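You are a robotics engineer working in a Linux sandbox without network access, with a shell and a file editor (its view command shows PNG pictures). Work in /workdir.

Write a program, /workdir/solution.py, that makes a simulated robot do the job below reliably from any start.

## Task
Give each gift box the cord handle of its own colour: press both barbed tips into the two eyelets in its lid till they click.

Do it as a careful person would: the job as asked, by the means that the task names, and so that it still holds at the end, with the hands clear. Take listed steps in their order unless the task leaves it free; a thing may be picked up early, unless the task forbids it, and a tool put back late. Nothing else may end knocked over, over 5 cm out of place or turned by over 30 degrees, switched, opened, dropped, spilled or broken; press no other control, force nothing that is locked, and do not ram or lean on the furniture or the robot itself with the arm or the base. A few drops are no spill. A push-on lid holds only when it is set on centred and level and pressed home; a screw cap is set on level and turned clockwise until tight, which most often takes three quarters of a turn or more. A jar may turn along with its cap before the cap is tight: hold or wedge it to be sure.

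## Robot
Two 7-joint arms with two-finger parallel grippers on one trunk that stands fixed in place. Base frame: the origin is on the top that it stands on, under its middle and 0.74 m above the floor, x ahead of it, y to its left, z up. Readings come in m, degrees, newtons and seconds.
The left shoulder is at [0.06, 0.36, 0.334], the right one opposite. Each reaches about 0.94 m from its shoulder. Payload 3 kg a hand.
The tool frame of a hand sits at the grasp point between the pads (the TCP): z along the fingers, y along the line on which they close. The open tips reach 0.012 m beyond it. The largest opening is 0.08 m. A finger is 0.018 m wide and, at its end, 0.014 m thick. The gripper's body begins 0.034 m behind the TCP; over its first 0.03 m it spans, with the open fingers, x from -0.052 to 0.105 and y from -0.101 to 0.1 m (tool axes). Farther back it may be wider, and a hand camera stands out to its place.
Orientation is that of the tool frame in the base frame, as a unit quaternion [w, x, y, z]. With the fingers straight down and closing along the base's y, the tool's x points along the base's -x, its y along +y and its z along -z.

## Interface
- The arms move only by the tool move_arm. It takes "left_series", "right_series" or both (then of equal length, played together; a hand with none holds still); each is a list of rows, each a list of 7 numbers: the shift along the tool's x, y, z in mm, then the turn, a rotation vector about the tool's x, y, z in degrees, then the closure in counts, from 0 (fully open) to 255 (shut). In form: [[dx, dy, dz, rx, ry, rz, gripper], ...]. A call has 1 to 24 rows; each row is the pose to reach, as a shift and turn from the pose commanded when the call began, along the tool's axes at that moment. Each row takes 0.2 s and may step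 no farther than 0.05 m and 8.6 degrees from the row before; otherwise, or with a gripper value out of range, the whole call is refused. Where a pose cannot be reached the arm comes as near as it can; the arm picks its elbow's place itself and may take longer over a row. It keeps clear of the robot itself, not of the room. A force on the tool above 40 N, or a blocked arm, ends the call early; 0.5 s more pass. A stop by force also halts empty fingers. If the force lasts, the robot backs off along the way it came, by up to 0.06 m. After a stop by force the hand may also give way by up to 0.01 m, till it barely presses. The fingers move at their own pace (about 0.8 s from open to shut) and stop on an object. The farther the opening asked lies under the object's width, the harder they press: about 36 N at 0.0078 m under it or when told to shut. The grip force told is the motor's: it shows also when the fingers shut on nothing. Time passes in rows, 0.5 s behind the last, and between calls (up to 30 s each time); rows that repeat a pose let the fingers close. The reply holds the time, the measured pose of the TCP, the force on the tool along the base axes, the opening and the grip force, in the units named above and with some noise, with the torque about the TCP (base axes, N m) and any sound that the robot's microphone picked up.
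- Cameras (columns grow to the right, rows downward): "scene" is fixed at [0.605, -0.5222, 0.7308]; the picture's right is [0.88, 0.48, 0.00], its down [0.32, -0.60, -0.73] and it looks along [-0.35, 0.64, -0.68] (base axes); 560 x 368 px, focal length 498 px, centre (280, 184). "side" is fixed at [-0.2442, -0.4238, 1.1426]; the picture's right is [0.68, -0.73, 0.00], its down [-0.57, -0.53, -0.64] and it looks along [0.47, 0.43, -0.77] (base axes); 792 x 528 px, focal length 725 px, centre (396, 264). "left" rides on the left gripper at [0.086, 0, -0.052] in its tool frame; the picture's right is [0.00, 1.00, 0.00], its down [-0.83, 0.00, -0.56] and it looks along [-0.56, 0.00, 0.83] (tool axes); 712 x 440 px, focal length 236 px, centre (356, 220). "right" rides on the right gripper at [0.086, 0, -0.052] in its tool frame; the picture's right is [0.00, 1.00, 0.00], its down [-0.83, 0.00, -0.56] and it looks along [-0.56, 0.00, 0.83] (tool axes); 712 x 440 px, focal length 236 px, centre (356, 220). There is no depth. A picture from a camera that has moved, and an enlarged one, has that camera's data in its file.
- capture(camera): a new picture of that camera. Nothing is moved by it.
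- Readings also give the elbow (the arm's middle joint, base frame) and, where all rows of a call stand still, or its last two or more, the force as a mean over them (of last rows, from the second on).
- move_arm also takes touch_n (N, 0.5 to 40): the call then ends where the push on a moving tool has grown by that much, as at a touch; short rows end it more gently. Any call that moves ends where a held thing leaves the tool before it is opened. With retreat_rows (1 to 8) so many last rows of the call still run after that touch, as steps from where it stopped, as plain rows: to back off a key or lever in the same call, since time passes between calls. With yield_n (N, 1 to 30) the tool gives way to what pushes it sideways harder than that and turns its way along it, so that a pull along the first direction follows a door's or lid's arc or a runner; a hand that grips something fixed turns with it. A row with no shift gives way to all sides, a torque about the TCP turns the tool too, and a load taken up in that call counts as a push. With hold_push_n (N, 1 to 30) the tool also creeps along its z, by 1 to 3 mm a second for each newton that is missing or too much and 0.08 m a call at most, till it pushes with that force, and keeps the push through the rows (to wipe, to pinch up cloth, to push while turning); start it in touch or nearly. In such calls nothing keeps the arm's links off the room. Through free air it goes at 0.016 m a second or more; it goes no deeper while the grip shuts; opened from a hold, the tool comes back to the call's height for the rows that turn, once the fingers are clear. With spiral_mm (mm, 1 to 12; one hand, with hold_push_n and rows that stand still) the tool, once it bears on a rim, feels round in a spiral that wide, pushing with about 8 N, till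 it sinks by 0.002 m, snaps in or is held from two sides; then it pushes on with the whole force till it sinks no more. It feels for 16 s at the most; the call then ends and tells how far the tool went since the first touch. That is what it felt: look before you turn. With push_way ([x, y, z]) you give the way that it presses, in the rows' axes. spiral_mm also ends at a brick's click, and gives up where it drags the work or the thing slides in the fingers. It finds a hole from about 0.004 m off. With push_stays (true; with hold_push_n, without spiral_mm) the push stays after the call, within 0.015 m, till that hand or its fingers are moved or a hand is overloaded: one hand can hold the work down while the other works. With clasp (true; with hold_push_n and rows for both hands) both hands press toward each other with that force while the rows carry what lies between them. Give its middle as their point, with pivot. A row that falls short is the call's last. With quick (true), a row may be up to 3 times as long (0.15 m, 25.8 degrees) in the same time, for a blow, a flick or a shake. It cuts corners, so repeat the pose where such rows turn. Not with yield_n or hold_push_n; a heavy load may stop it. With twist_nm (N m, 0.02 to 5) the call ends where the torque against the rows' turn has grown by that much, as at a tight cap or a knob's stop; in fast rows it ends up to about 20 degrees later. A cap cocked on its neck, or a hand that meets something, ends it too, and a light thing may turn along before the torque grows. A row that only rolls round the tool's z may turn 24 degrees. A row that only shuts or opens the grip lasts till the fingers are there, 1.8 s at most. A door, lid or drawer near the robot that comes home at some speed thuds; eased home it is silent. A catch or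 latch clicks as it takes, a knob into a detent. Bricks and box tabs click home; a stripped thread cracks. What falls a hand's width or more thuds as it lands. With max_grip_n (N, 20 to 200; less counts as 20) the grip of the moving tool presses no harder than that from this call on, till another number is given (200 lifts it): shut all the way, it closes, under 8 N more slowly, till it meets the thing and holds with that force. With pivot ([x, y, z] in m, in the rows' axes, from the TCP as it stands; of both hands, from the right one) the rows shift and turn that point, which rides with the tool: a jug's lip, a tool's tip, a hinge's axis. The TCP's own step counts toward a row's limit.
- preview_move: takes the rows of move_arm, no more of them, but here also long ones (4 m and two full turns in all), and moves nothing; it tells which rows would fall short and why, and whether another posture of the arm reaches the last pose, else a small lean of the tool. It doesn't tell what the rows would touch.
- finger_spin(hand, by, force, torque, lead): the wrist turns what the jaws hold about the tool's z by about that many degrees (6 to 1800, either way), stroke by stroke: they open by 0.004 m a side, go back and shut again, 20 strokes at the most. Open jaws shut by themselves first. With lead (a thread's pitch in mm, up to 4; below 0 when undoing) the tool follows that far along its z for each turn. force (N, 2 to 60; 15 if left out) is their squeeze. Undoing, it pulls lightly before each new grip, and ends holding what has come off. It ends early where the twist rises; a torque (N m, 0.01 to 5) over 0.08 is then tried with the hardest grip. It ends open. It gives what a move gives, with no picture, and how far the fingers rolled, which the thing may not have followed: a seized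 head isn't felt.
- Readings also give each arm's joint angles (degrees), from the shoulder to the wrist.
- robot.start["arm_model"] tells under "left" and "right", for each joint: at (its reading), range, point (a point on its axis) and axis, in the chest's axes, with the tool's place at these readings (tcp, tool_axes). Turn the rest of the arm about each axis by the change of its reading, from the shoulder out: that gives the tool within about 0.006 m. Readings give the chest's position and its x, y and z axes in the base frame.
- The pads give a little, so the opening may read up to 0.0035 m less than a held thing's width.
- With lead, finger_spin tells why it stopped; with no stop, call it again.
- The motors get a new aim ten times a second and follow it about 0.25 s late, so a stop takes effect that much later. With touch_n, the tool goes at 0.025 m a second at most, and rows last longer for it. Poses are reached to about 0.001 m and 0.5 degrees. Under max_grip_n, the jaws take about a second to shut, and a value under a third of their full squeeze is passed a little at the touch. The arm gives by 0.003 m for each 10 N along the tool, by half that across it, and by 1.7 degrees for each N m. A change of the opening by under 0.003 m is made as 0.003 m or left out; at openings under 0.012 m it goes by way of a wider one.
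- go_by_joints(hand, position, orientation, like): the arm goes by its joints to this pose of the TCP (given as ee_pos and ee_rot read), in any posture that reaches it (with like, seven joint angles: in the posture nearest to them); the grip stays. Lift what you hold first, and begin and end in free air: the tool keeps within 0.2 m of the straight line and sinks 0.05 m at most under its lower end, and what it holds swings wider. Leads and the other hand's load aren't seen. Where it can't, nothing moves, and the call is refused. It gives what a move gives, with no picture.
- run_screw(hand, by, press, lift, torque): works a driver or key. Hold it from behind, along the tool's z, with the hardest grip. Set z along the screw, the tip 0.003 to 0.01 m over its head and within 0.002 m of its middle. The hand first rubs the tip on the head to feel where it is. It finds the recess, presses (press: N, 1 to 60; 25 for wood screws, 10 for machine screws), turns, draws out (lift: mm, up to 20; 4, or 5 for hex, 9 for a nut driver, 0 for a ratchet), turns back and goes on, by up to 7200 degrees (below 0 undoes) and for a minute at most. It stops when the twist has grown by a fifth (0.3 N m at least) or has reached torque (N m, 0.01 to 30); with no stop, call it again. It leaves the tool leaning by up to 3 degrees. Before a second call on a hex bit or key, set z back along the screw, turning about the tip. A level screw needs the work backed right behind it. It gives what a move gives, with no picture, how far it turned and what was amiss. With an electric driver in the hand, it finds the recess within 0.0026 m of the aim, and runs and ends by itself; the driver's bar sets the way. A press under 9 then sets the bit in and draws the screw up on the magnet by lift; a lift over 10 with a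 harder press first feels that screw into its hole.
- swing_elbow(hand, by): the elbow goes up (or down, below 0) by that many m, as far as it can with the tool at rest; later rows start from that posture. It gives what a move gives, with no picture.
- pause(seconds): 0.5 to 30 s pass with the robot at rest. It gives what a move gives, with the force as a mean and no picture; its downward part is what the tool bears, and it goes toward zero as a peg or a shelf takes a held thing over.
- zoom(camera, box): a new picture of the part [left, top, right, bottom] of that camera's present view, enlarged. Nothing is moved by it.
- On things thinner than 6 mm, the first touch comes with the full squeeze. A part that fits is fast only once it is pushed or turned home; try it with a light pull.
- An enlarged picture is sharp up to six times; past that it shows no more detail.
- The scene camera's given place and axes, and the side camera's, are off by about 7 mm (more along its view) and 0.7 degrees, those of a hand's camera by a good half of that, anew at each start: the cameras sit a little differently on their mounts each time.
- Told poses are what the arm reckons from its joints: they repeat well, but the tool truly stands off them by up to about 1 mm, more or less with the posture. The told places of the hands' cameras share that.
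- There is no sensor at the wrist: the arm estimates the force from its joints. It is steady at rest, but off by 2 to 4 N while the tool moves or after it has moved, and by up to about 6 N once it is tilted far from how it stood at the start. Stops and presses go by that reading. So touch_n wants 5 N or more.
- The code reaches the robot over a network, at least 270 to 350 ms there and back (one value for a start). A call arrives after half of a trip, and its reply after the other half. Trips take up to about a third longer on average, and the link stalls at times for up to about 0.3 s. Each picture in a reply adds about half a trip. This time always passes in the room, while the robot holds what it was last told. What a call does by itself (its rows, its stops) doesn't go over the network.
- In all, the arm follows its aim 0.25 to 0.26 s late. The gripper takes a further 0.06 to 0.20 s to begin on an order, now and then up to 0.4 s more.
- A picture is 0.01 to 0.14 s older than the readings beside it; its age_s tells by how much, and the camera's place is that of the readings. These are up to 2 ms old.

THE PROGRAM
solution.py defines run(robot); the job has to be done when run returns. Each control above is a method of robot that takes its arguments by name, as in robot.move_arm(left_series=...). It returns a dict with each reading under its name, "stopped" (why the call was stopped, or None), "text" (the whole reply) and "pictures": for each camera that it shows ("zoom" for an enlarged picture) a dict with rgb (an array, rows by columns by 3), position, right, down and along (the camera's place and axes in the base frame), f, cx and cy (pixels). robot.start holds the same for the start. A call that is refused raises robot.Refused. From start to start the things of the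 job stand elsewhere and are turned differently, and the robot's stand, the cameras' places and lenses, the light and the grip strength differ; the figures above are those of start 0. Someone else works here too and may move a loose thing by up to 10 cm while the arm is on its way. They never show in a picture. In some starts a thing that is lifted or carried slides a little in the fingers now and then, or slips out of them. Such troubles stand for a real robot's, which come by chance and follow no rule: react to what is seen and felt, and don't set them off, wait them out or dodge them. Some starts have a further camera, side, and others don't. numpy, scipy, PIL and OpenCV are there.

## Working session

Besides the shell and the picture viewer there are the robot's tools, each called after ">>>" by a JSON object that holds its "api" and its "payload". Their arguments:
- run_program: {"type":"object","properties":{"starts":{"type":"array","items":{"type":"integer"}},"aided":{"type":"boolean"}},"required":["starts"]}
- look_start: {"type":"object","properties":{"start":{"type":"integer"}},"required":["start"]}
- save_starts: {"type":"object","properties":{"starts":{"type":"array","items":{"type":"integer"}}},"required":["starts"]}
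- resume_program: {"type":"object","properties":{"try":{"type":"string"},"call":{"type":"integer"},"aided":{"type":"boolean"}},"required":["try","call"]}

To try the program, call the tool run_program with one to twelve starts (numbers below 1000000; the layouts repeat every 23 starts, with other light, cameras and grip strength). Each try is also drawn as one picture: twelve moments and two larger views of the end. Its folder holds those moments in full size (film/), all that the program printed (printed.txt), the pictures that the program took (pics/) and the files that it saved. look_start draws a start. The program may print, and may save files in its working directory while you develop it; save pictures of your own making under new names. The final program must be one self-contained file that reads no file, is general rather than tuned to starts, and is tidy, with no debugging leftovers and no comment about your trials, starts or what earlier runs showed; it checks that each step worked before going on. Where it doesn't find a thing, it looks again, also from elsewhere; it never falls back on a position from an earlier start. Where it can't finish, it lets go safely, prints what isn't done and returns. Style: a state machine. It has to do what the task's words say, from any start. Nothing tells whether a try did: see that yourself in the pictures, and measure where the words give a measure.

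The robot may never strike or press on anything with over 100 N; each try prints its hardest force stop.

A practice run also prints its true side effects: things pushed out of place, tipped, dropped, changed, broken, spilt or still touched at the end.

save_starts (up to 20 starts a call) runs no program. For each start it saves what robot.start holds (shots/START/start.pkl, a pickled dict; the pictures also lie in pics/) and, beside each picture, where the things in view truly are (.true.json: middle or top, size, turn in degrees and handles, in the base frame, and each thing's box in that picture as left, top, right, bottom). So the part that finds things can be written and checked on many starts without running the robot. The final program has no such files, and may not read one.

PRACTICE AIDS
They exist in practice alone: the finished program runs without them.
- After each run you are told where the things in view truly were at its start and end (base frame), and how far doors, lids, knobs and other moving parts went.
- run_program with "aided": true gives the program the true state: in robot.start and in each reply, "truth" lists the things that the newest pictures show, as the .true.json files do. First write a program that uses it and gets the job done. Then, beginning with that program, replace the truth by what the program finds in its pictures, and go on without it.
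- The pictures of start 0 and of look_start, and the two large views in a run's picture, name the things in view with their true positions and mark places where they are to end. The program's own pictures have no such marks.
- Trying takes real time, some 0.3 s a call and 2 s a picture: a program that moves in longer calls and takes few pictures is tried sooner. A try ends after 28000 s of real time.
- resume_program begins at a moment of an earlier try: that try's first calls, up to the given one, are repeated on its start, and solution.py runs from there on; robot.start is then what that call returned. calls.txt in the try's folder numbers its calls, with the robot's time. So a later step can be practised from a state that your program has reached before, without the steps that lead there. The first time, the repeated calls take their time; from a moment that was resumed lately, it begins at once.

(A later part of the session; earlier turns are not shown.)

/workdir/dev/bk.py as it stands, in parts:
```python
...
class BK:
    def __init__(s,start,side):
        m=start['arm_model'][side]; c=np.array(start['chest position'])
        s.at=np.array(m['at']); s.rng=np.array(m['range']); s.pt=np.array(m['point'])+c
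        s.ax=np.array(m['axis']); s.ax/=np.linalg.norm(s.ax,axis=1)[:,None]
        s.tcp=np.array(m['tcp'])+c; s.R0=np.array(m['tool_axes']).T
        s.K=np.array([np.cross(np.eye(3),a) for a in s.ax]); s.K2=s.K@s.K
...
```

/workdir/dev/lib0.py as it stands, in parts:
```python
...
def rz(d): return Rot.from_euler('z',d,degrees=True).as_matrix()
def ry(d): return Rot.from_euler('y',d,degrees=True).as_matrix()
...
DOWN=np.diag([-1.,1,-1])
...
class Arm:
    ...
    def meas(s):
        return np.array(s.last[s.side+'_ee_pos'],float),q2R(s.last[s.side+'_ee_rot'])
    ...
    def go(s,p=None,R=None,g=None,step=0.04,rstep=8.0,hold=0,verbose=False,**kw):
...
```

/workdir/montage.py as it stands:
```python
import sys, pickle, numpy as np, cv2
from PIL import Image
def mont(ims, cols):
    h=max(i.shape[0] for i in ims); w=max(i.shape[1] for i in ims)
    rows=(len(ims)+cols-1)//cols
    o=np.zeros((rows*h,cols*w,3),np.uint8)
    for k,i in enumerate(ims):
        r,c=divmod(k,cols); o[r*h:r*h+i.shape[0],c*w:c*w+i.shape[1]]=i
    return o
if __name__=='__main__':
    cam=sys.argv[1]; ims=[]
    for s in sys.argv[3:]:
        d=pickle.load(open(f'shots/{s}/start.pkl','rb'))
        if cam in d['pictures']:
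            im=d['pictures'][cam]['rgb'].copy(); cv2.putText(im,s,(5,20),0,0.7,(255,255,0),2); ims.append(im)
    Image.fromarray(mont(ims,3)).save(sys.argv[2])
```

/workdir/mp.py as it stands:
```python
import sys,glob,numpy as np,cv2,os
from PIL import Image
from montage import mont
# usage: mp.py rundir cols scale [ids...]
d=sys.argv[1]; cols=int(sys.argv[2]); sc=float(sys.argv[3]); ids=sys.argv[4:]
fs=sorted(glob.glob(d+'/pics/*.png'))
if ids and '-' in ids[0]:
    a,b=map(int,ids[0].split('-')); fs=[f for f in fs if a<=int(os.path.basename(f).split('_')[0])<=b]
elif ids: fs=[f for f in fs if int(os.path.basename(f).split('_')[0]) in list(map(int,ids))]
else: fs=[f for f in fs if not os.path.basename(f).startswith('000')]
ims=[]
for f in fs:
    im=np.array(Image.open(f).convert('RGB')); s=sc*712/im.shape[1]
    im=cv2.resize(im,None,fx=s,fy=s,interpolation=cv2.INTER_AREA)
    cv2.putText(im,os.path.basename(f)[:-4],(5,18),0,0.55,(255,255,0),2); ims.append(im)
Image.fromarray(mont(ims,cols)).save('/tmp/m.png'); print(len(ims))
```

```bash
cd /workdir; d=$(ls -d runs/* | tail -1); head -12 $d/printed.txt | cut -c1-230; python3 mp.py $d 3 0.8
```

```text
left t 1.9 at [0.4001 0.4802 0.4998] err mm [ 0.1  0.2 -0.2] deg [ 0.11 -0.11 -0.  ] F [0.5, -0.4, 1.4] w 0.0801 0.0 q [-15.2, -35.2, -3.1, 127.5, -1.7, 87.6, -17.6] stop None []
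right t 4.7 at [ 0.3502 -0.1006  0.3001] err mm [ 0.2 -0.6  0.1] deg [ 0.   -0.11  0.11] F [-0.3, -0.8, 0.4] w 0.0801 0.0 q [28.5, -26.4, 13.0, 149.9, 6.9, 56.0, 36.3] stop None []
ik [ 85.   9. -17. 146. -91.  35. -37.] 1.2507663975801602e-05
jgo 8.0 [82.3, 8.7, -14.0, 146.3, -92.0, 35.6, -36.6] [0.2817, 0.0486, 0.1266] None
right t 9.4 at [0.2824 0.0489 0.046 ] err mm [ 0.1845  0.2376 -0.5   ] deg [-0.41 -0.1   0.39] F [-0.7, 0.0, 0.9] w 0.0319 0.2 q [81.2, 23.3, -12.2, 140.4, -100.4, 34.6, -22.5] stop None []
right t 11.4 at [0.2819 0.0481 0.0152] err mm [-0.3155 -0.5624 -0.3   ] deg [-0.36 -0.21  0.29] F [-2.1, -0.1, 0.3] w 0.0319 0.1 q [80.7, 28.7, -11.3, 137.8, -103.5, 34.8, -17.6] stop None []
right t 13.4 at [0.2819 0.0481 0.0153] err mm [-0.3155 -0.5624 -0.2   ] deg [-0.36 -0.21  0.29] F [-2.1, -0.1, 0.4] w 0.0117 36.1 q [80.7, 28.6, -11.3, 137.8, -103.5, 34.7, -17.6] stop None []
nose [ 0.015  -0.0008  0.0273] [ 0.7096 -0.008   0.7045]
right t 15.9 at [0.2831 0.0489 0.3063] err mm [ 0.8845  0.2376 -0.2   ] deg [-0.35 -0.31  0.3 ] F [-0.4, -0.6, 0.0] w 0.0117 36.3 q [84.0, -18.2, -12.8, 148.2, -65.9, 47.8, -71.1] stop None []
ik [147.  24. -80. 130. -32.  16.  78.] 2.148031562130144e-06
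jgo 21.5 [147.2, 24.9, -80.6, 130.2, -31.6, 15.9, 77.6] [0.2982, 0.2054, 0.2903] None
right t 26.1 at [0.2978 0.2046 0.2397] err mm [-0.358  -0.3162 -0.2259] deg [ 0.01 -0.09  0.35] F [-1.3, -0.9, 2.0] w 0.0117 36.1 q [140.0, 31.3, -73.2, 131.5, -29.4, 9.2, 81.0] stop None []
9
```

View /tmp/m.png

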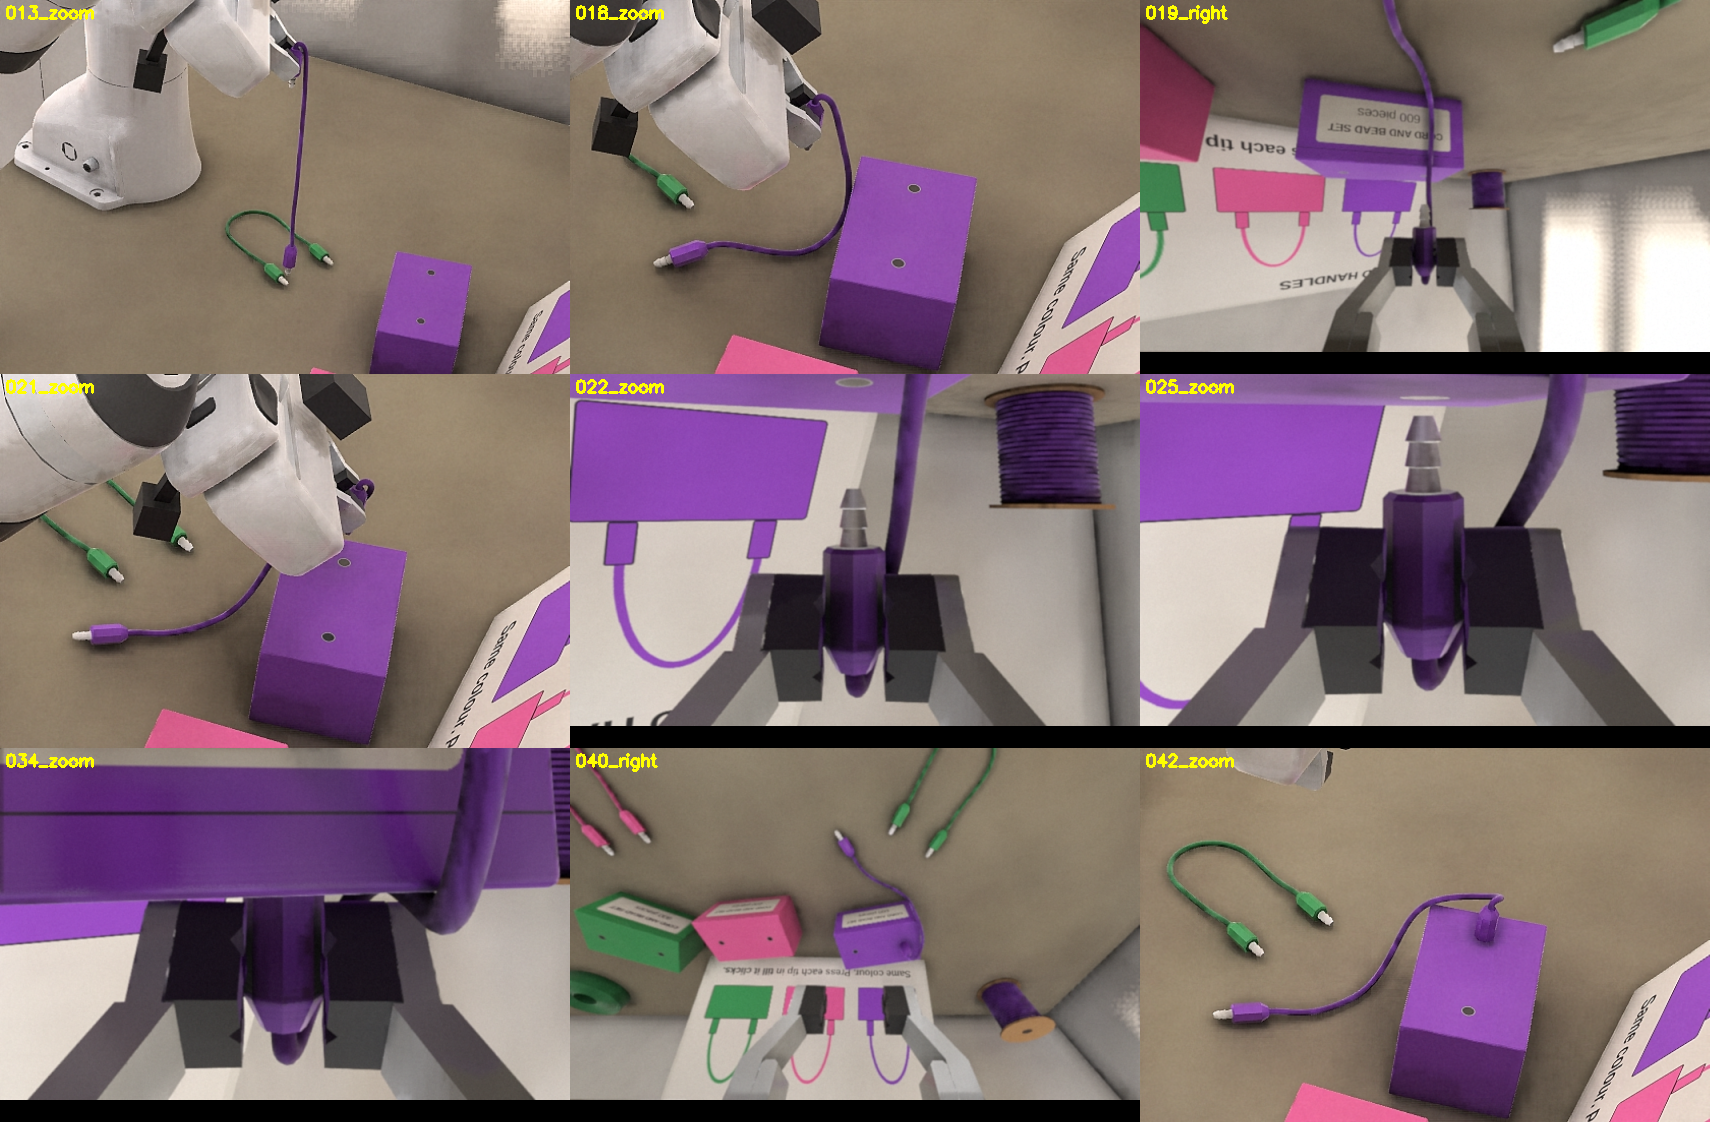

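```bash
cd /workdir; python3 - <<'E'
import pickle,numpy as np,cv2
from PIL import Image
from montage import mont
np.set_printoptions(precision=3,suppress=True)
def S(s,c): return pickle.load(open(f'shots/{s}/start.pkl','rb'))['pictures'][c]
def ray(c,u,v): return c['position'],c['along']+c['right']*(u-c['cx'])/c['f']+c['down']*(v-c['cy'])/c['f']
def bp(c,u,v,val,ax=2):
    p,d=ray(c,u,v); return p+d*(val-p[ax])/d[ax]
c=S(0,'left'); print('corner',bp(c,482,261,0),bp(c,585,0,0),'chart',bp(c,277,166,0),bp(c,243,367,0.225))
def plane(c,ax,val,r0,r1,res=0.001):
    a=np.arange(*r0,res); b=np.arange(*r1,res)[::-1]; A,B=np.meshgrid(a,b)
    P=np.stack([A,np.full_like(A,val),B] if ax==1 else [A,B,np.full_like(A,val)],-1)-c['position']
    u=c['cx']+c['f']*(P@c['right'])/(P@c['along']); v=c['cy']+c['f']*(P@c['down'])/(P@c['along'])
    im=cv2.remap(c['rgb'],u.astype('f4'),v.astype('f4'),1)
    for x in np.arange(np.ceil(r0[0]/.05)*.05,r0[1],.05):
        cv2.putText(im,'%d'%round(x*100),(int((x-r0[0])/res)-5,im.shape[0]-3),0,.35,(255,255,0))
        for z in np.arange(np.ceil(r1[0]/.05)*.05,r1[1],.05):
            cv2.circle(im,(int((x-r0[0])/res),int((r1[1]-z)/res)),2,(255,0,0),-1); cv2.putText(im,'%d'%round(z*100),(0,int((r1[1]-z)/res)),0,.35,(255,255,0))
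    return im
Image.fromarray(mont([plane(S(1,'scene'),1,0,(-.25,.25),(-.05,.45)),plane(S(8,'scene'),1,0,(-.25,.25),(-.05,.45)),plane(S(10,'scene'),1,-0.228,(.3,.8),(-.05,.45)),plane(S(6,'scene'),2,0,(-.2,.8),(-.3,.7),.002),plane(S(6,'scene'),2,0.1,(-.25,.25),(-.25,.25)),plane(S(4,'left'),2,0,(.1,.9),(0,.8),.0016)],3)).save('/tmp/m.png')
E
```

```text
corner [0.728 0.704 0.   ] [0.35 0.7  0.  ] chart [0.533 0.34  0.   ] [0.654 0.346 0.225]
```

View /tmp/m.png

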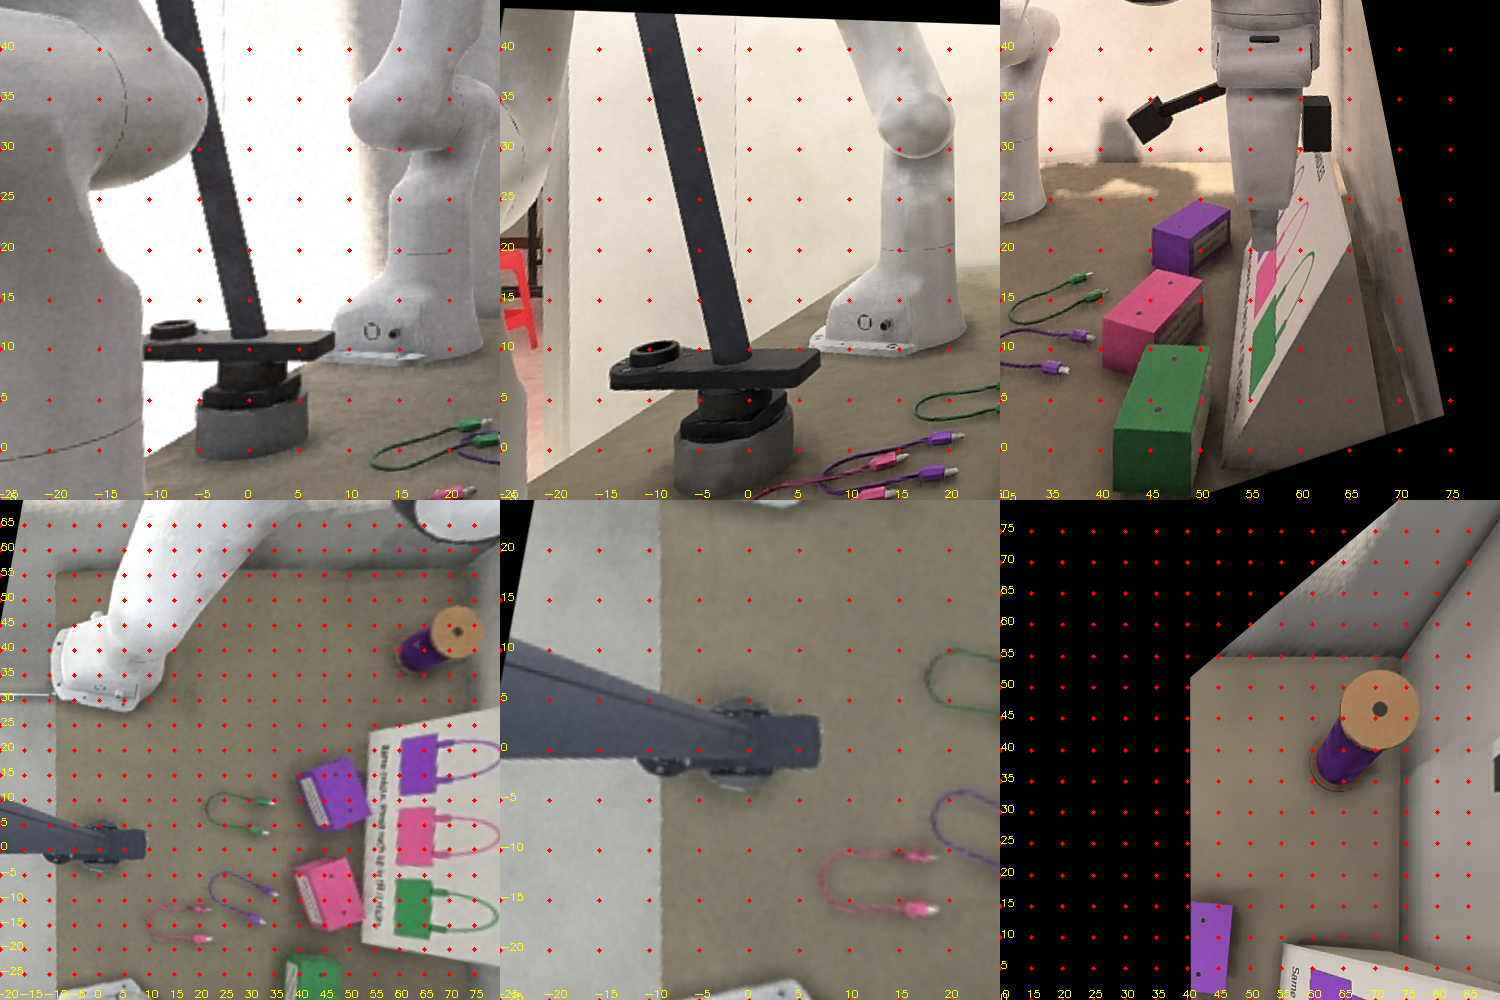

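```bash
cd /workdir; cat runs/007_start0/calls.txt | sed -n 18,26p; grep -n 'nose' runs/007_start0/printed.txt | head -2; cd dev; cat > e7.py <<'E'
def extra(r): return [l for l in r['text'].split('\n') if not l.startswith(('left','right','chest','time'))]
def run(robot):
    print(list(robot.start))
    r=robot.pause(seconds=0.5); robot.start.update(r)
    A=Arm(robot,'right')
    print(robot.preview_move(right_series=[[0,0,-50,0,0,0,255],[0,0,-50,0,20,0,255]]))
    print(robot.preview_move(right_series=[[0,0,-50,0,0,0,255],[0,0,-50,0,0,170,255],[0,-700,-50,0,0,170,255]]))
    nose=np.array([0.015,0,0.0273]); E=np.array([0.4423,0.2713,0.06]); R2=rz(25)@ry(-45)@DOWN; P=E-R2@nose
    def rep(tag):
        p,Rm=A.meas(); print(tag,'nose-E',((p+Rm@nose-E)*1000).round(1),extra(A.last))
    f=rz(25)@[1,0,0]; s=rz(25)@[0,1,0]
    for off in (f*0.0012,-f*0.0012,s*0.0012,f*0.002,-f*0.002,s*0.002):
        A.go(P+off+[0,0,0.004],R2,hold=1); rep('above')
        A.go(P+off-[0,0,0.005],R2,hold=1,touch_n=9); rep('probe %s'%off)
        A.go(A.p+[0,0,0.010],R2,hold=1)
    off=f*0.003+s*0.001
    A.go(P+off+[0,0,0.004],R2,hold=1); rep('above')
    A.go(P+off-[0,0,0.005],R2,hold=1,touch_n=6); rep('probe')
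    A.last=robot.move_arm(right_series=[[0,0,0,0,0,0,255]]*3,hold_push_n=10,spiral_mm=5,push_way=[0.707,0,0.707])
    rep('spiral'); print(A.last['stopped'],A.last['time_s'],A.last['right_wrist_force'],list(A.last))
    robot.zoom(camera='right',box=[276,240,436,370])
E
cat lib0.py kinc.py e7.py > ../solution.py
```

```text
18 32.3 s zoom
19 33.8 s move_arm
20 34.1 s zoom
21 35.7 s move_arm
22 37.1 s move_arm
23 38.5 s move_arm
24 40.0 s move_arm
25 41.4 s move_arm
26 42.8 s move_arm
8:nose [ 0.015  -0.0008  0.0273] [ 0.7096 -0.008   0.7045]
17:nose at [0.4423 0.2708 0.0631]
```

```bash
cd /workdir; ls; ls dev runs; cat dev/lib0.py; cat dev/e7.py
```

```text
dev
montage.py
mp.py
pics
runs
shots
solution.py
start0
dev:
bk.py
cal1.py
e1.py
e2.py
e3.py
e4.py
e5.py
e6.py
e7.py
kin.py
kinc.py
lib0.py
outl.py

runs:
002_start0
003_start0
004_start0
005_start0
006_start0
007_start0
import numpy as np, cv2, time, pickle
from scipy.spatial.transform import Rotation as Rot
from PIL import Image
np.set_printoptions(precision=4, suppress=True, linewidth=200)
def q2R(q): return Rot.from_quat([q[1],q[2],q[3],q[0]]).as_matrix()
def R2q(R):
    q=Rot.from_matrix(R).as_quat(); return [float(q[3]),float(q[0]),float(q[1]),float(q[2])]
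def rz(d): return Rot.from_euler('z',d,degrees=True).as_matrix()
def ry(d): return Rot.from_euler('y',d,degrees=True).as_matrix()
def rx(d): return Rot.from_euler('x',d,degrees=True).as_matrix()
DOWN=np.diag([-1.,1,-1])
def cnt(w): return float(np.clip(255*(1-w/0.08),0,255))
class Arm:
    def __init__(s,robot,side):
        s.r=robot; s.side=side; s.last=robot.start; s.sync(); s.g=cnt(robot.start[side+'_gripper_width'])
        if robot.start[side+'_gripper_force']>5: s.g=255
    def sync(s):
        s.p,s.R=s.meas()
    def meas(s):
        return np.array(s.last[s.side+'_ee_pos'],float),q2R(s.last[s.side+'_ee_rot'])
    def rows(s,p,R,g,step=0.04,rstep=8.0,n=None):
        d=s.R.T@(np.array(p)-s.p); rv=Rot.from_matrix(s.R.T@R).as_rotvec(degrees=True)
        if n is None: n=int(max(1,np.ceil(np.linalg.norm(d)/step),np.ceil(np.linalg.norm(rv)/rstep)))
        return [[*map(float,d*1000*k/n),*map(float,rv*k/n),g] for k in range(1,n+1)]
    def go(s,p=None,R=None,g=None,step=0.04,rstep=8.0,hold=0,verbose=False,**kw):
        p=s.p if p is None else np.array(p,float); R=s.R if R is None else R
        if g is not None: s.g=g
        while True:
            rows=s.rows(p,R,s.g,step,rstep); done=len(rows)+hold<=24
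            rows=rows+[rows[-1]]*hold if done else rows[:min(24,len(rows)-1)]
            s.last=s.r.move_arm(**{s.side+'_series':rows},**kw)
            e=np.array(rows[-1]); s.p=s.p+s.R@e[:3]/1000; s.R=s.R@Rot.from_rotvec(e[3:6],degrees=True).as_matrix()
            mp,mR=s.meas()
            if verbose: print(s.last['text'])
            print(s.side,'t',s.last['time_s'],'at',mp,'err mm',(mp-s.p)*1000,'deg',Rot.from_matrix(s.R.T@mR).as_rotvec(degrees=True).round(2),'F',s.last[s.side+'_wrist_force'],'w',s.last[s.side+'_gripper_width'],s.last[s.side+'_gripper_force'],'q',s.last[s.side+'_joint angles'],'stop',s.last['stopped'],list(s.last.get('pictures',{})))
            if s.last['stopped']: s.sync(); return s.last
            if done: return s.last
def truth(rep,name):
    t=rep['truth']
    if isinstance(t,dict): t=t['things']
    return [x for x in t if x['name']==name]
def snap(robot,cam,p,half=0.12):
    c=robot.cams[cam] if hasattr(robot,'cams') else None
def proj(c,p):
    d=np.array(p)-c['position']; z=d@c['along']; return np.array([c['cx']+c['f']*(d@c['right'])/z,c['cy']+c['f']*(d@c['down'])/z]),z
CAMS={}
def zoom_at(robot,cam,p,half=0.12):
    if cam not in CAMS or cam in('left','right'):
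        CAMS[cam]=(robot.start if cam in robot.start.get('pictures',{}) and cam not in('left','right') else robot.capture(camera=cam))['pictures'][cam]
    c=CAMS[cam]; (u,v),z=proj(c,p); h=half*c['f']/z; H,W=c['rgb'].shape[:2]
    return robot.zoom(camera=cam,box=[int(max(0,u-1.5*h)),int(max(0,v-h)),int(min(W,u+1.5*h)),int(min(H,v+h))])
def jgo(A,K,p,R,seed):
    q,e=K.ik(np.array(p,float),R,seed,null=0.5); print('ik',q.round(0),e)
    A.last=A.r.go_by_joints(hand=A.side,position=[float(x) for x in p],orientation=R2q(R),like=[float(x) for x in q])
    print('jgo',A.last['time_s'],A.last[A.side+'_joint angles'],A.last[A.side+'_ee_pos'],A.last['stopped']); A.sync()
def extra(r): return [l for l in r['text'].split('\n') if not l.startswith(('left','right','chest','time'))]
def run(robot):
    print(list(robot.start))
    r=robot.pause(seconds=0.5); robot.start.update(r)
    A=Arm(robot,'right')
    print(robot.preview_move(right_series=[[0,0,-50,0,0,0,255],[0,0,-50,0,20,0,255]]))
    print(robot.preview_move(right_series=[[0,0,-50,0,0,0,255],[0,0,-50,0,0,170,255],[0,-700,-50,0,0,170,255]]))
    nose=np.array([0.015,0,0.0273]); E=np.array([0.4423,0.2713,0.06]); R2=rz(25)@ry(-45)@DOWN; P=E-R2@nose
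    def rep(tag):
        p,Rm=A.meas(); print(tag,'nose-E',((p+Rm@nose-E)*1000).round(1),extra(A.last))
    f=rz(25)@[1,0,0]; s=rz(25)@[0,1,0]
    for off in (f*0.0012,-f*0.0012,s*0.0012,f*0.002,-f*0.002,s*0.002):
        A.go(P+off+[0,0,0.004],R2,hold=1); rep('above')
        A.go(P+off-[0,0,0.005],R2,hold=1,touch_n=9); rep('probe %s'%off)
        A.go(A.p+[0,0,0.010],R2,hold=1)
    off=f*0.003+s*0.001
    A.go(P+off+[0,0,0.004],R2,hold=1); rep('above')
    A.go(P+off-[0,0,0.005],R2,hold=1,touch_n=6); rep('probe')
    A.last=robot.move_arm(right_series=[[0,0,0,0,0,0,255]]*3,hold_push_n=10,spiral_mm=5,push_way=[0.707,0,0.707])
    rep('spiral'); print(A.last['stopped'],A.last['time_s'],A.last['right_wrist_force'],list(A.last))
    robot.zoom(camera='right',box=[276,240,436,370])
```

```bash
cd /workdir; cat dev/bk.py; cat dev/kinc.py; cat dev/cal1.py; cat runs/007_start0/calls.txt | head -60
```

```text
import numpy as np, pickle
from scipy.spatial.transform import Rotation as Rot
np.set_printoptions(precision=3, suppress=True, linewidth=220)
def rz(d): return Rot.from_euler('z',d,degrees=True).as_matrix()
def ry(d): return Rot.from_euler('y',d,degrees=True).as_matrix()
DOWN=np.diag([-1.,1,-1])
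class BK:
    def __init__(s,start,side):
        m=start['arm_model'][side]; c=np.array(start['chest position'])
        s.at=np.array(m['at']); s.rng=np.array(m['range']); s.pt=np.array(m['point'])+c
        s.ax=np.array(m['axis']); s.ax/=np.linalg.norm(s.ax,axis=1)[:,None]
        s.tcp=np.array(m['tcp'])+c; s.R0=np.array(m['tool_axes']).T
        s.K=np.array([np.cross(np.eye(3),a) for a in s.ax]); s.K2=s.K@s.K
    def fk(s,q):
        n=len(q); R=np.tile(np.eye(3),(n,1,1)); t=np.zeros((n,3)); P=np.zeros((n,7,3)); A=np.zeros((n,7,3))
        th=np.radians(q-s.at)
        for i in range(7):
            P[:,i]=R@s.pt[i]+t; A[:,i]=R@s.ax[i]
            R=R@(np.eye(3)+np.sin(th[:,i,None,None])*s.K[i]+(1-np.cos(th[:,i,None,None]))*s.K2[i])
            t=P[:,i]-R@s.pt[i]
        return R@s.tcp+t,R@s.R0,P,A
    def ik(s,p,R,q,it=40,lock=None):
        q=q.copy()
        for k in range(it):
            tp,tR,P,A=s.fk(q)
            e=np.c_[p-tp,0.3*Rot.from_matrix(R@tR.transpose(0,2,1)).as_rotvec()]
            J=np.concatenate([np.cross(A,tp[:,None]-P),0.3*A],2)
            if lock is not None: J[:,lock]=0
            dq=(J@np.linalg.solve(J.transpose(0,2,1)@J+1e-4*np.eye(6),e[...,None]))[...,0]
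            dq*=np.minimum(1,0.5/(np.abs(dq).max(1,keepdims=True)+1e-9))
            q+=np.degrees(dq)
        mid=s.rng.mean(1); q=(q-mid+180)%360-180+mid
        return q,np.linalg.norm(e,axis=1)
    def margin(s,q): return np.minimum(q-s.rng[:,0],s.rng[:,1]-q).min(1)
if __name__=='__main__':
    st=pickle.load(open('shots/0/start.pkl','rb')); K=BK(st,'right')
    betas=list(range(-120,121,15))
    for j3max in (20,45):
      for th in (45,55):
        print('j3max',j3max,'tilt',th); print(' '*12,np.array(betas))
        for x in (0.33,0.45):
          for y in (-0.3,-0.2,-0.1,0,0.1,0.2,0.28):
            seeds=[[np.degrees(np.arctan2(y+.36,x-.06))-j3*0.8,30,j3,130,j5,30,0] for j3 in np.linspace(-j3max,j3max,5) for j5 in(-100,0,100)]
            out=[]
            Rs=np.array([rz(b)@ry(-th)@DOWN for b in betas for _ in seeds]); q=np.array(seeds*len(betas),float)
            tR=K.fk(q)[1]; rel=tR.transpose(0,2,1)@Rs; q[:,6]+=np.degrees(np.arctan2(rel[:,1,0]-rel[:,0,1],rel[:,0,0]+rel[:,1,1]))
            q,e=K.ik(np.array([x,y,0.078]),Rs,q,lock=2)
            m=np.where(e<1e-3,K.margin(q),-99).reshape(len(betas),-1)
            j7=q[:,6].reshape(len(betas),-1)[np.arange(len(betas)),m.argmax(1)]
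            print('%5.2f %5.2f  '%(x,y),' '.join('%3d%s'%(a,'*' if b<-130 else ' ') if a>0 else '  . ' for a,b in zip(m.max(1),j7)))
class Kin:
    def __init__(s,start,side):
        m=start['arm_model'][side]; c=np.array(start['chest position'])
        s.at=np.array(m['at']); s.rng=np.array(m['range']); s.pt=np.array(m['point'])+c
        s.ax=np.array(m['axis']); s.ax/=np.linalg.norm(s.ax,axis=1)[:,None]
        s.tcp=np.array(m['tcp'])+c; s.R0=np.array(m['tool_axes']).T
    def fk(s,q):
        R=np.eye(3); t=np.zeros(3); P=[];A=[]
        for i in range(7):
            a=s.ax[i]; P.append(R@s.pt[i]+t); A.append(R@a)
            th=np.radians(q[i]-s.at[i]); K=np.array([[0,-a[2],a[1]],[a[2],0,-a[0]],[-a[1],a[0],0]])
            Ri=np.eye(3)+np.sin(th)*K+(1-np.cos(th))*K@K
            t=t+R@(s.pt[i]-Ri@s.pt[i]); R=R@Ri
        return R@s.tcp+t,R@s.R0,np.array(P),np.array(A)
    def ik(s,p,R,q,it=60,null=0.0):
        q=np.array(q,float); mid=s.rng.mean(1); half=(s.rng[:,1]-s.rng[:,0])/2
        for k in range(it):
            tp,tR,P,A=s.fk(q)
            e=np.r_[p-tp,0.3*Rot.from_matrix(R@tR.T).as_rotvec()]
            J=np.r_[np.cross(A,tp-P).T,0.3*A.T]
            Ji=J.T@np.linalg.inv(J@J.T+1e-4*np.eye(6))
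            dq=Ji@e
            if null and k<it-10:
                u=(q-mid)/half; dq+=(np.eye(7)-Ji@J)@(-null*u**7)
            elif np.linalg.norm(e)<1e-4: break
            dq*=min(1,0.3/np.abs(dq).max())
            q=np.clip(q+np.degrees(dq),s.rng[:,0],s.rng[:,1])
        return q,np.linalg.norm(e)
import pickle,numpy as np,cv2
from scipy.optimize import least_squares
from scipy.spatial.transform import Rotation as Rot
from PIL import Image
import sys; sys.path.insert(0,'.')
from montage import mont
np.set_printoptions(precision=4,suppress=True,linewidth=200)
log=pickle.load(open('runs/004_start0/log.pkl','rb'))
E=[]
for c,yaw in [((0.449,0.236),-78),((0.435,0.044),-84),((0.445,-0.124),-117)]:
    d=np.array([np.cos(np.radians(yaw)),np.sin(np.radians(yaw))])
    for s in(-1,1): E.append([*(np.array(c)+s*0.0365*d),0.06])
E=np.array(E)
def axes(c): return np.array([c['right'],c['down'],c['along']]).T
def proj(c,P,x=np.zeros(8)):
    R=axes(c); p=c['position']+R@x[:3]; R=R@Rot.from_rotvec(x[3:6]).as_matrix()
    d=(P-p)@R; n=d[...,:2]/d[...,2:]
    n=n*(1+x[6]+x[7]*(n**2).sum(-1,keepdims=True))
    return n*c['f']+[c['cx'],c['cy']],d[...,2]
obs=[];ims=[]
for r in log:
    c=list(r['pictures'].values())[0]; im=c['rgb'].astype(np.float32); vis=c['rgb'].copy()
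    uv,z=proj(c,E)
    for k in range(6):
        u,v=uv[k]; rad=c['f']*0.012/z[k]
        if z[k]<0 or not(rad<u<712-rad and rad<v<440-rad): continue
        x0,y0,x1,y1=int(u-rad),int(v-rad),int(u+rad)+1,int(v+rad)+1
        pa=im[y0:y1,x0:x1]; ch=pa.max(2)-pa.min(2); bg=np.median(ch)
        if bg<30: continue
        w=np.clip((0.8-ch/bg)/0.6,0,1)
        n,lab,st,_=cv2.connectedComponentsWithStats((w>0.1).astype(np.uint8))
        if n!=2 : continue
        yy,xx=np.mgrid[y0:y1,x0:x1]; m=w*(cv2.dilate((lab==1).astype(np.uint8),np.ones((3,3)))>0)
        if st[1,0]==0 or st[1,1]==0 or st[1,0]+st[1,2]==x1-x0 or st[1,1]+st[1,3]==y1-y0: continue
        o=np.array([(m*xx).sum(),(m*yy).sum()])/m.sum()+0.5
        obs.append((c,k,o)); cv2.circle(vis,tuple(o.astype(int).tolist()),10,(255,255,0))
    ims.append(cv2.resize(vis,None,fx=.6,fy=.6))
Image.fromarray(mont(ims,4)).save('/tmp/m.png')
for mode in range(3):
    def unpack(x):
        cx=x[:8].copy()
        if mode<2: cx[6:]=0
        P=x[8:].reshape(6,3).copy()
        if mode==0: P[:,2]=0.06
        return cx,P
    def res(x):
        cx,P=unpack(x); o=[]
        for c,k,uv in obs:
            p,z=proj(c,P[k],cx); o.append((p-uv)*z/c['f']*1000)
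        return np.concatenate(o)
    s=least_squares(res,np.r_[np.zeros(8),E.ravel()],loss='soft_l1',f_scale=0.3)
    cx,P=unpack(s.x); print(mode,len(obs),'cam mm',cx[:3]*1000,'deg',np.degrees(cx[3:6]),cx[6:],'rms',np.sqrt((s.fun**2).mean())); print(P); print(np.linalg.norm(P[::2]-P[1::2],axis=1))
    if mode==0:
        for (c,k,uv),e in zip(obs,s.fun.reshape(-1,2)): print(round(c['f']),k,uv.round(1),e.round(2))
1 1.9 s move_arm
2 4.7 s move_arm
3 8.0 s go_by_joints
4 9.4 s move_arm
5 11.4 s move_arm
6 13.4 s move_arm
7 15.9 s move_arm
8 21.5 s go_by_joints
9 24.3 s pause
10 24.6 s zoom
11 26.1 s move_arm
12 27.3 s move_arm
13 29.3 s move_arm
14 29.6 s zoom
15 30.1 s capture
16 31.5 s move_arm
17 31.8 s zoom
18 32.3 s zoom
19 33.8 s move_arm
20 34.1 s zoom
21 35.7 s move_arm
22 37.1 s move_arm
23 38.5 s move_arm
24 40.0 s move_arm
25 41.4 s move_arm
26 42.8 s move_arm
27 44.2 s move_arm
28 44.5 s zoom
29 46.3 s move_arm
30 47.6 s move_arm
31 49.0 s move_arm
32 51.2 s move_arm
33 51.5 s capture
34 52.0 s zoom
```

>>> {"api": "resume_program", "payload": {"try": "007_start0", "call": 20, "aided": true}}

```text
start 0: the program ran to its end; ended at 80 s after 25 calls; force stops 0; side effects: gb purple cord left is still touched; gb purple cord is still touched; picture: runs/008_start0/film.png
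truly, at the start (base frame, m): purple cord handle middle [0.228, 0.011, 0.003]; purple cord tip middle [0.293, 0.051, 0.007], turned -81.0 degrees; purple cord tip middle [0.302, -0.008, 0.007], turned -81.0 degrees; pink cord handle middle [0.237, -0.12, 0.003]; pink cord tip middle [0.296, -0.073, 0.007], turned -75.0 degrees; pink cord tip middle [0.312, -0.131, 0.007], turned -75.0 degrees; green cord handle middle [0.24, 0.312, 0.003]; green cord tip middle [0.316, 0.306, 0.007], turned -118.0 degrees; green cord tip middle [0.288, 0.253, 0.007], turned -118.0 degrees; purple cord spool middle [0.635, 0.53, 0.045], turned -90.0 degrees; purple gift box middle [0.449, 0.236, 0.03], turned -78.0 degrees; handle chart middle [0.613, 0.127, 0.113], turned -92.0 degrees; green gift box middle [0.445, -0.124, 0.03], turned -117.0 degrees; pink gift box middle [0.435, 0.044, 0.03], turned -84.0 degrees; green webbing roll middle [0.625, -0.38, 0.013], turned -90.0 degrees
truly, at the end (base frame, m): purple cord handle middle [0.391, 0.259, 0.041]; purple cord tip middle [0.447, 0.275, 0.074], turned 131.0 degrees; purple cord tip middle [0.315, 0.186, 0.007], turned 124.0 degrees; pink cord handle middle [0.237, -0.12, 0.003]; pink cord tip middle [0.296, -0.073, 0.007], turned -75.0 degrees; pink cord tip middle [0.312, -0.131, 0.007], turned -75.0 degrees; green cord handle middle [0.24, 0.312, 0.003]; green cord tip middle [0.316, 0.306, 0.007], turned -118.0 degrees; green cord tip middle [0.288, 0.253, 0.007], turned -118.0 degrees; purple gift box middle [0.449, 0.236, 0.03], turned -78.0 degrees; pink gift box middle [0.435, 0.044, 0.03], turned -84.0 degrees; handle chart middle [0.613, 0.127, 0.113], turned -92.0 degrees; purple cord spool middle [0.635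, 0.53, 0.045], turned -90.0 degrees; green gift box middle [0.445, -0.124, 0.03], turned -117.0 degrees
.14 -0.03  0.06] F [-0.6, -0.4, -0.3] w 0.0117 36.0 q [99.2, 55.3, -45.0, 105.1, -21.5, -0.9, 76.1] stop None []
right t 56.6 at [0.4335 0.2699 0.0943] err mm [-0.0722  0.4631  0.3894] deg [ 0.14 -0.03  0.06] F [-0.8, -0.3, 0.0] w 0.0117 36.1 q [98.8, 55.5, -44.7, 104.4, -21.4, -0.6, 75.9] stop None []
above nose-E [-0.9  2.2  4.4] []
right t 58.1 at [0.4337 0.2699 0.0886] err mm [0.1278 0.4631 3.6894] deg [ 0.14 -0.03  0.06] F [-1.1, -0.4, 0.4] w 0.0117 35.6 q [98.7, 56.3, -44.6, 104.1, -21.1, -0.9, 76.1] stop stopped in row 2 (right hand): the force on the tool changed by as much as was asked; the commanded pose now lies on the row's line, as far along as the tool got []
probe [-0.0008  0.0018  0.    ] nose-E [-0.7  2.2 -1.3] ["stopped in row 2 (right hand): the force on the tool changed by as much as was asked; the commanded pose now lies on the row's line, as far along as the tool got"]
right t 59.3 at [0.4337 0.27   0.0989] err mm [0.  0.1 0.3] deg [ 0.14 -0.03  0.06] F [-1.9, 1.1, 0.5] w 0.0117 36.0 q [98.8, 54.9, -44.7, 104.7, -21.3, -0.3, 75.5] stop None []
right t 60.5 at [0.4369 0.2697 0.0941] err mm [ 0.1862 -0.0985  0.1894] deg [ 0.14 -0.03  0.06] F [-1.4, 0.8, 0.5] w 0.0117 36.3 q [98.3, 55.6, -44.4, 104.1, -21.2, -0.6, 75.5] stop None []
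above nose-E [2.5 2.  4.2] []
right t 62.0 at [0.4372 0.2694 0.0895] err mm [ 0.4862 -0.3985  4.5894] deg [ 0.14 -0.03  0.06] F [-1.1, 0.4, -0.1] w 0.0117 36.3 q [98.2, 56.3, -44.4, 103.8, -20.9, -0.9, 75.6] stop stopped in row 2 (right hand): the force on the tool changed by as much as was asked; the commanded pose now lies on the row's line, as far along as the tool got []
probe nose-E [ 2.8  1.7 -0.4] ["stopped in row 2 (right hand): the force on the tool changed by as much as was asked; the commanded pose now lies on the row's line, as far along as the tool got"]
spiral nose-E [-1.9  0.6 -9.3] ['the right tool went since the first touch: [-0.0048, -0.0013, -0.0089]']
None 79.4 [-0.2, -4.0, 5.9] ['stopped', 'text', 'time_s', 'left_ee_pos', 'left_ee_rot', 'left_wrist_force', 'left_mean force', 'left_ft_torque', 'left_gripper_width', 'left_gripper_force', 'left_joint angles', 'left_elbow', 'right_ee_pos', 'right_ee_rot', 'right_wrist_force', 'right_mean force', 'right_ft_torque', 'right_gripper_width', 'right_gripper_force', 'right_joint angles', 'right_elbow', "right joints allow a turn about the tool's z of", 'the right tool went since the first touch', 'chest position', 'chest axes', 'truth', 'pictures']
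```

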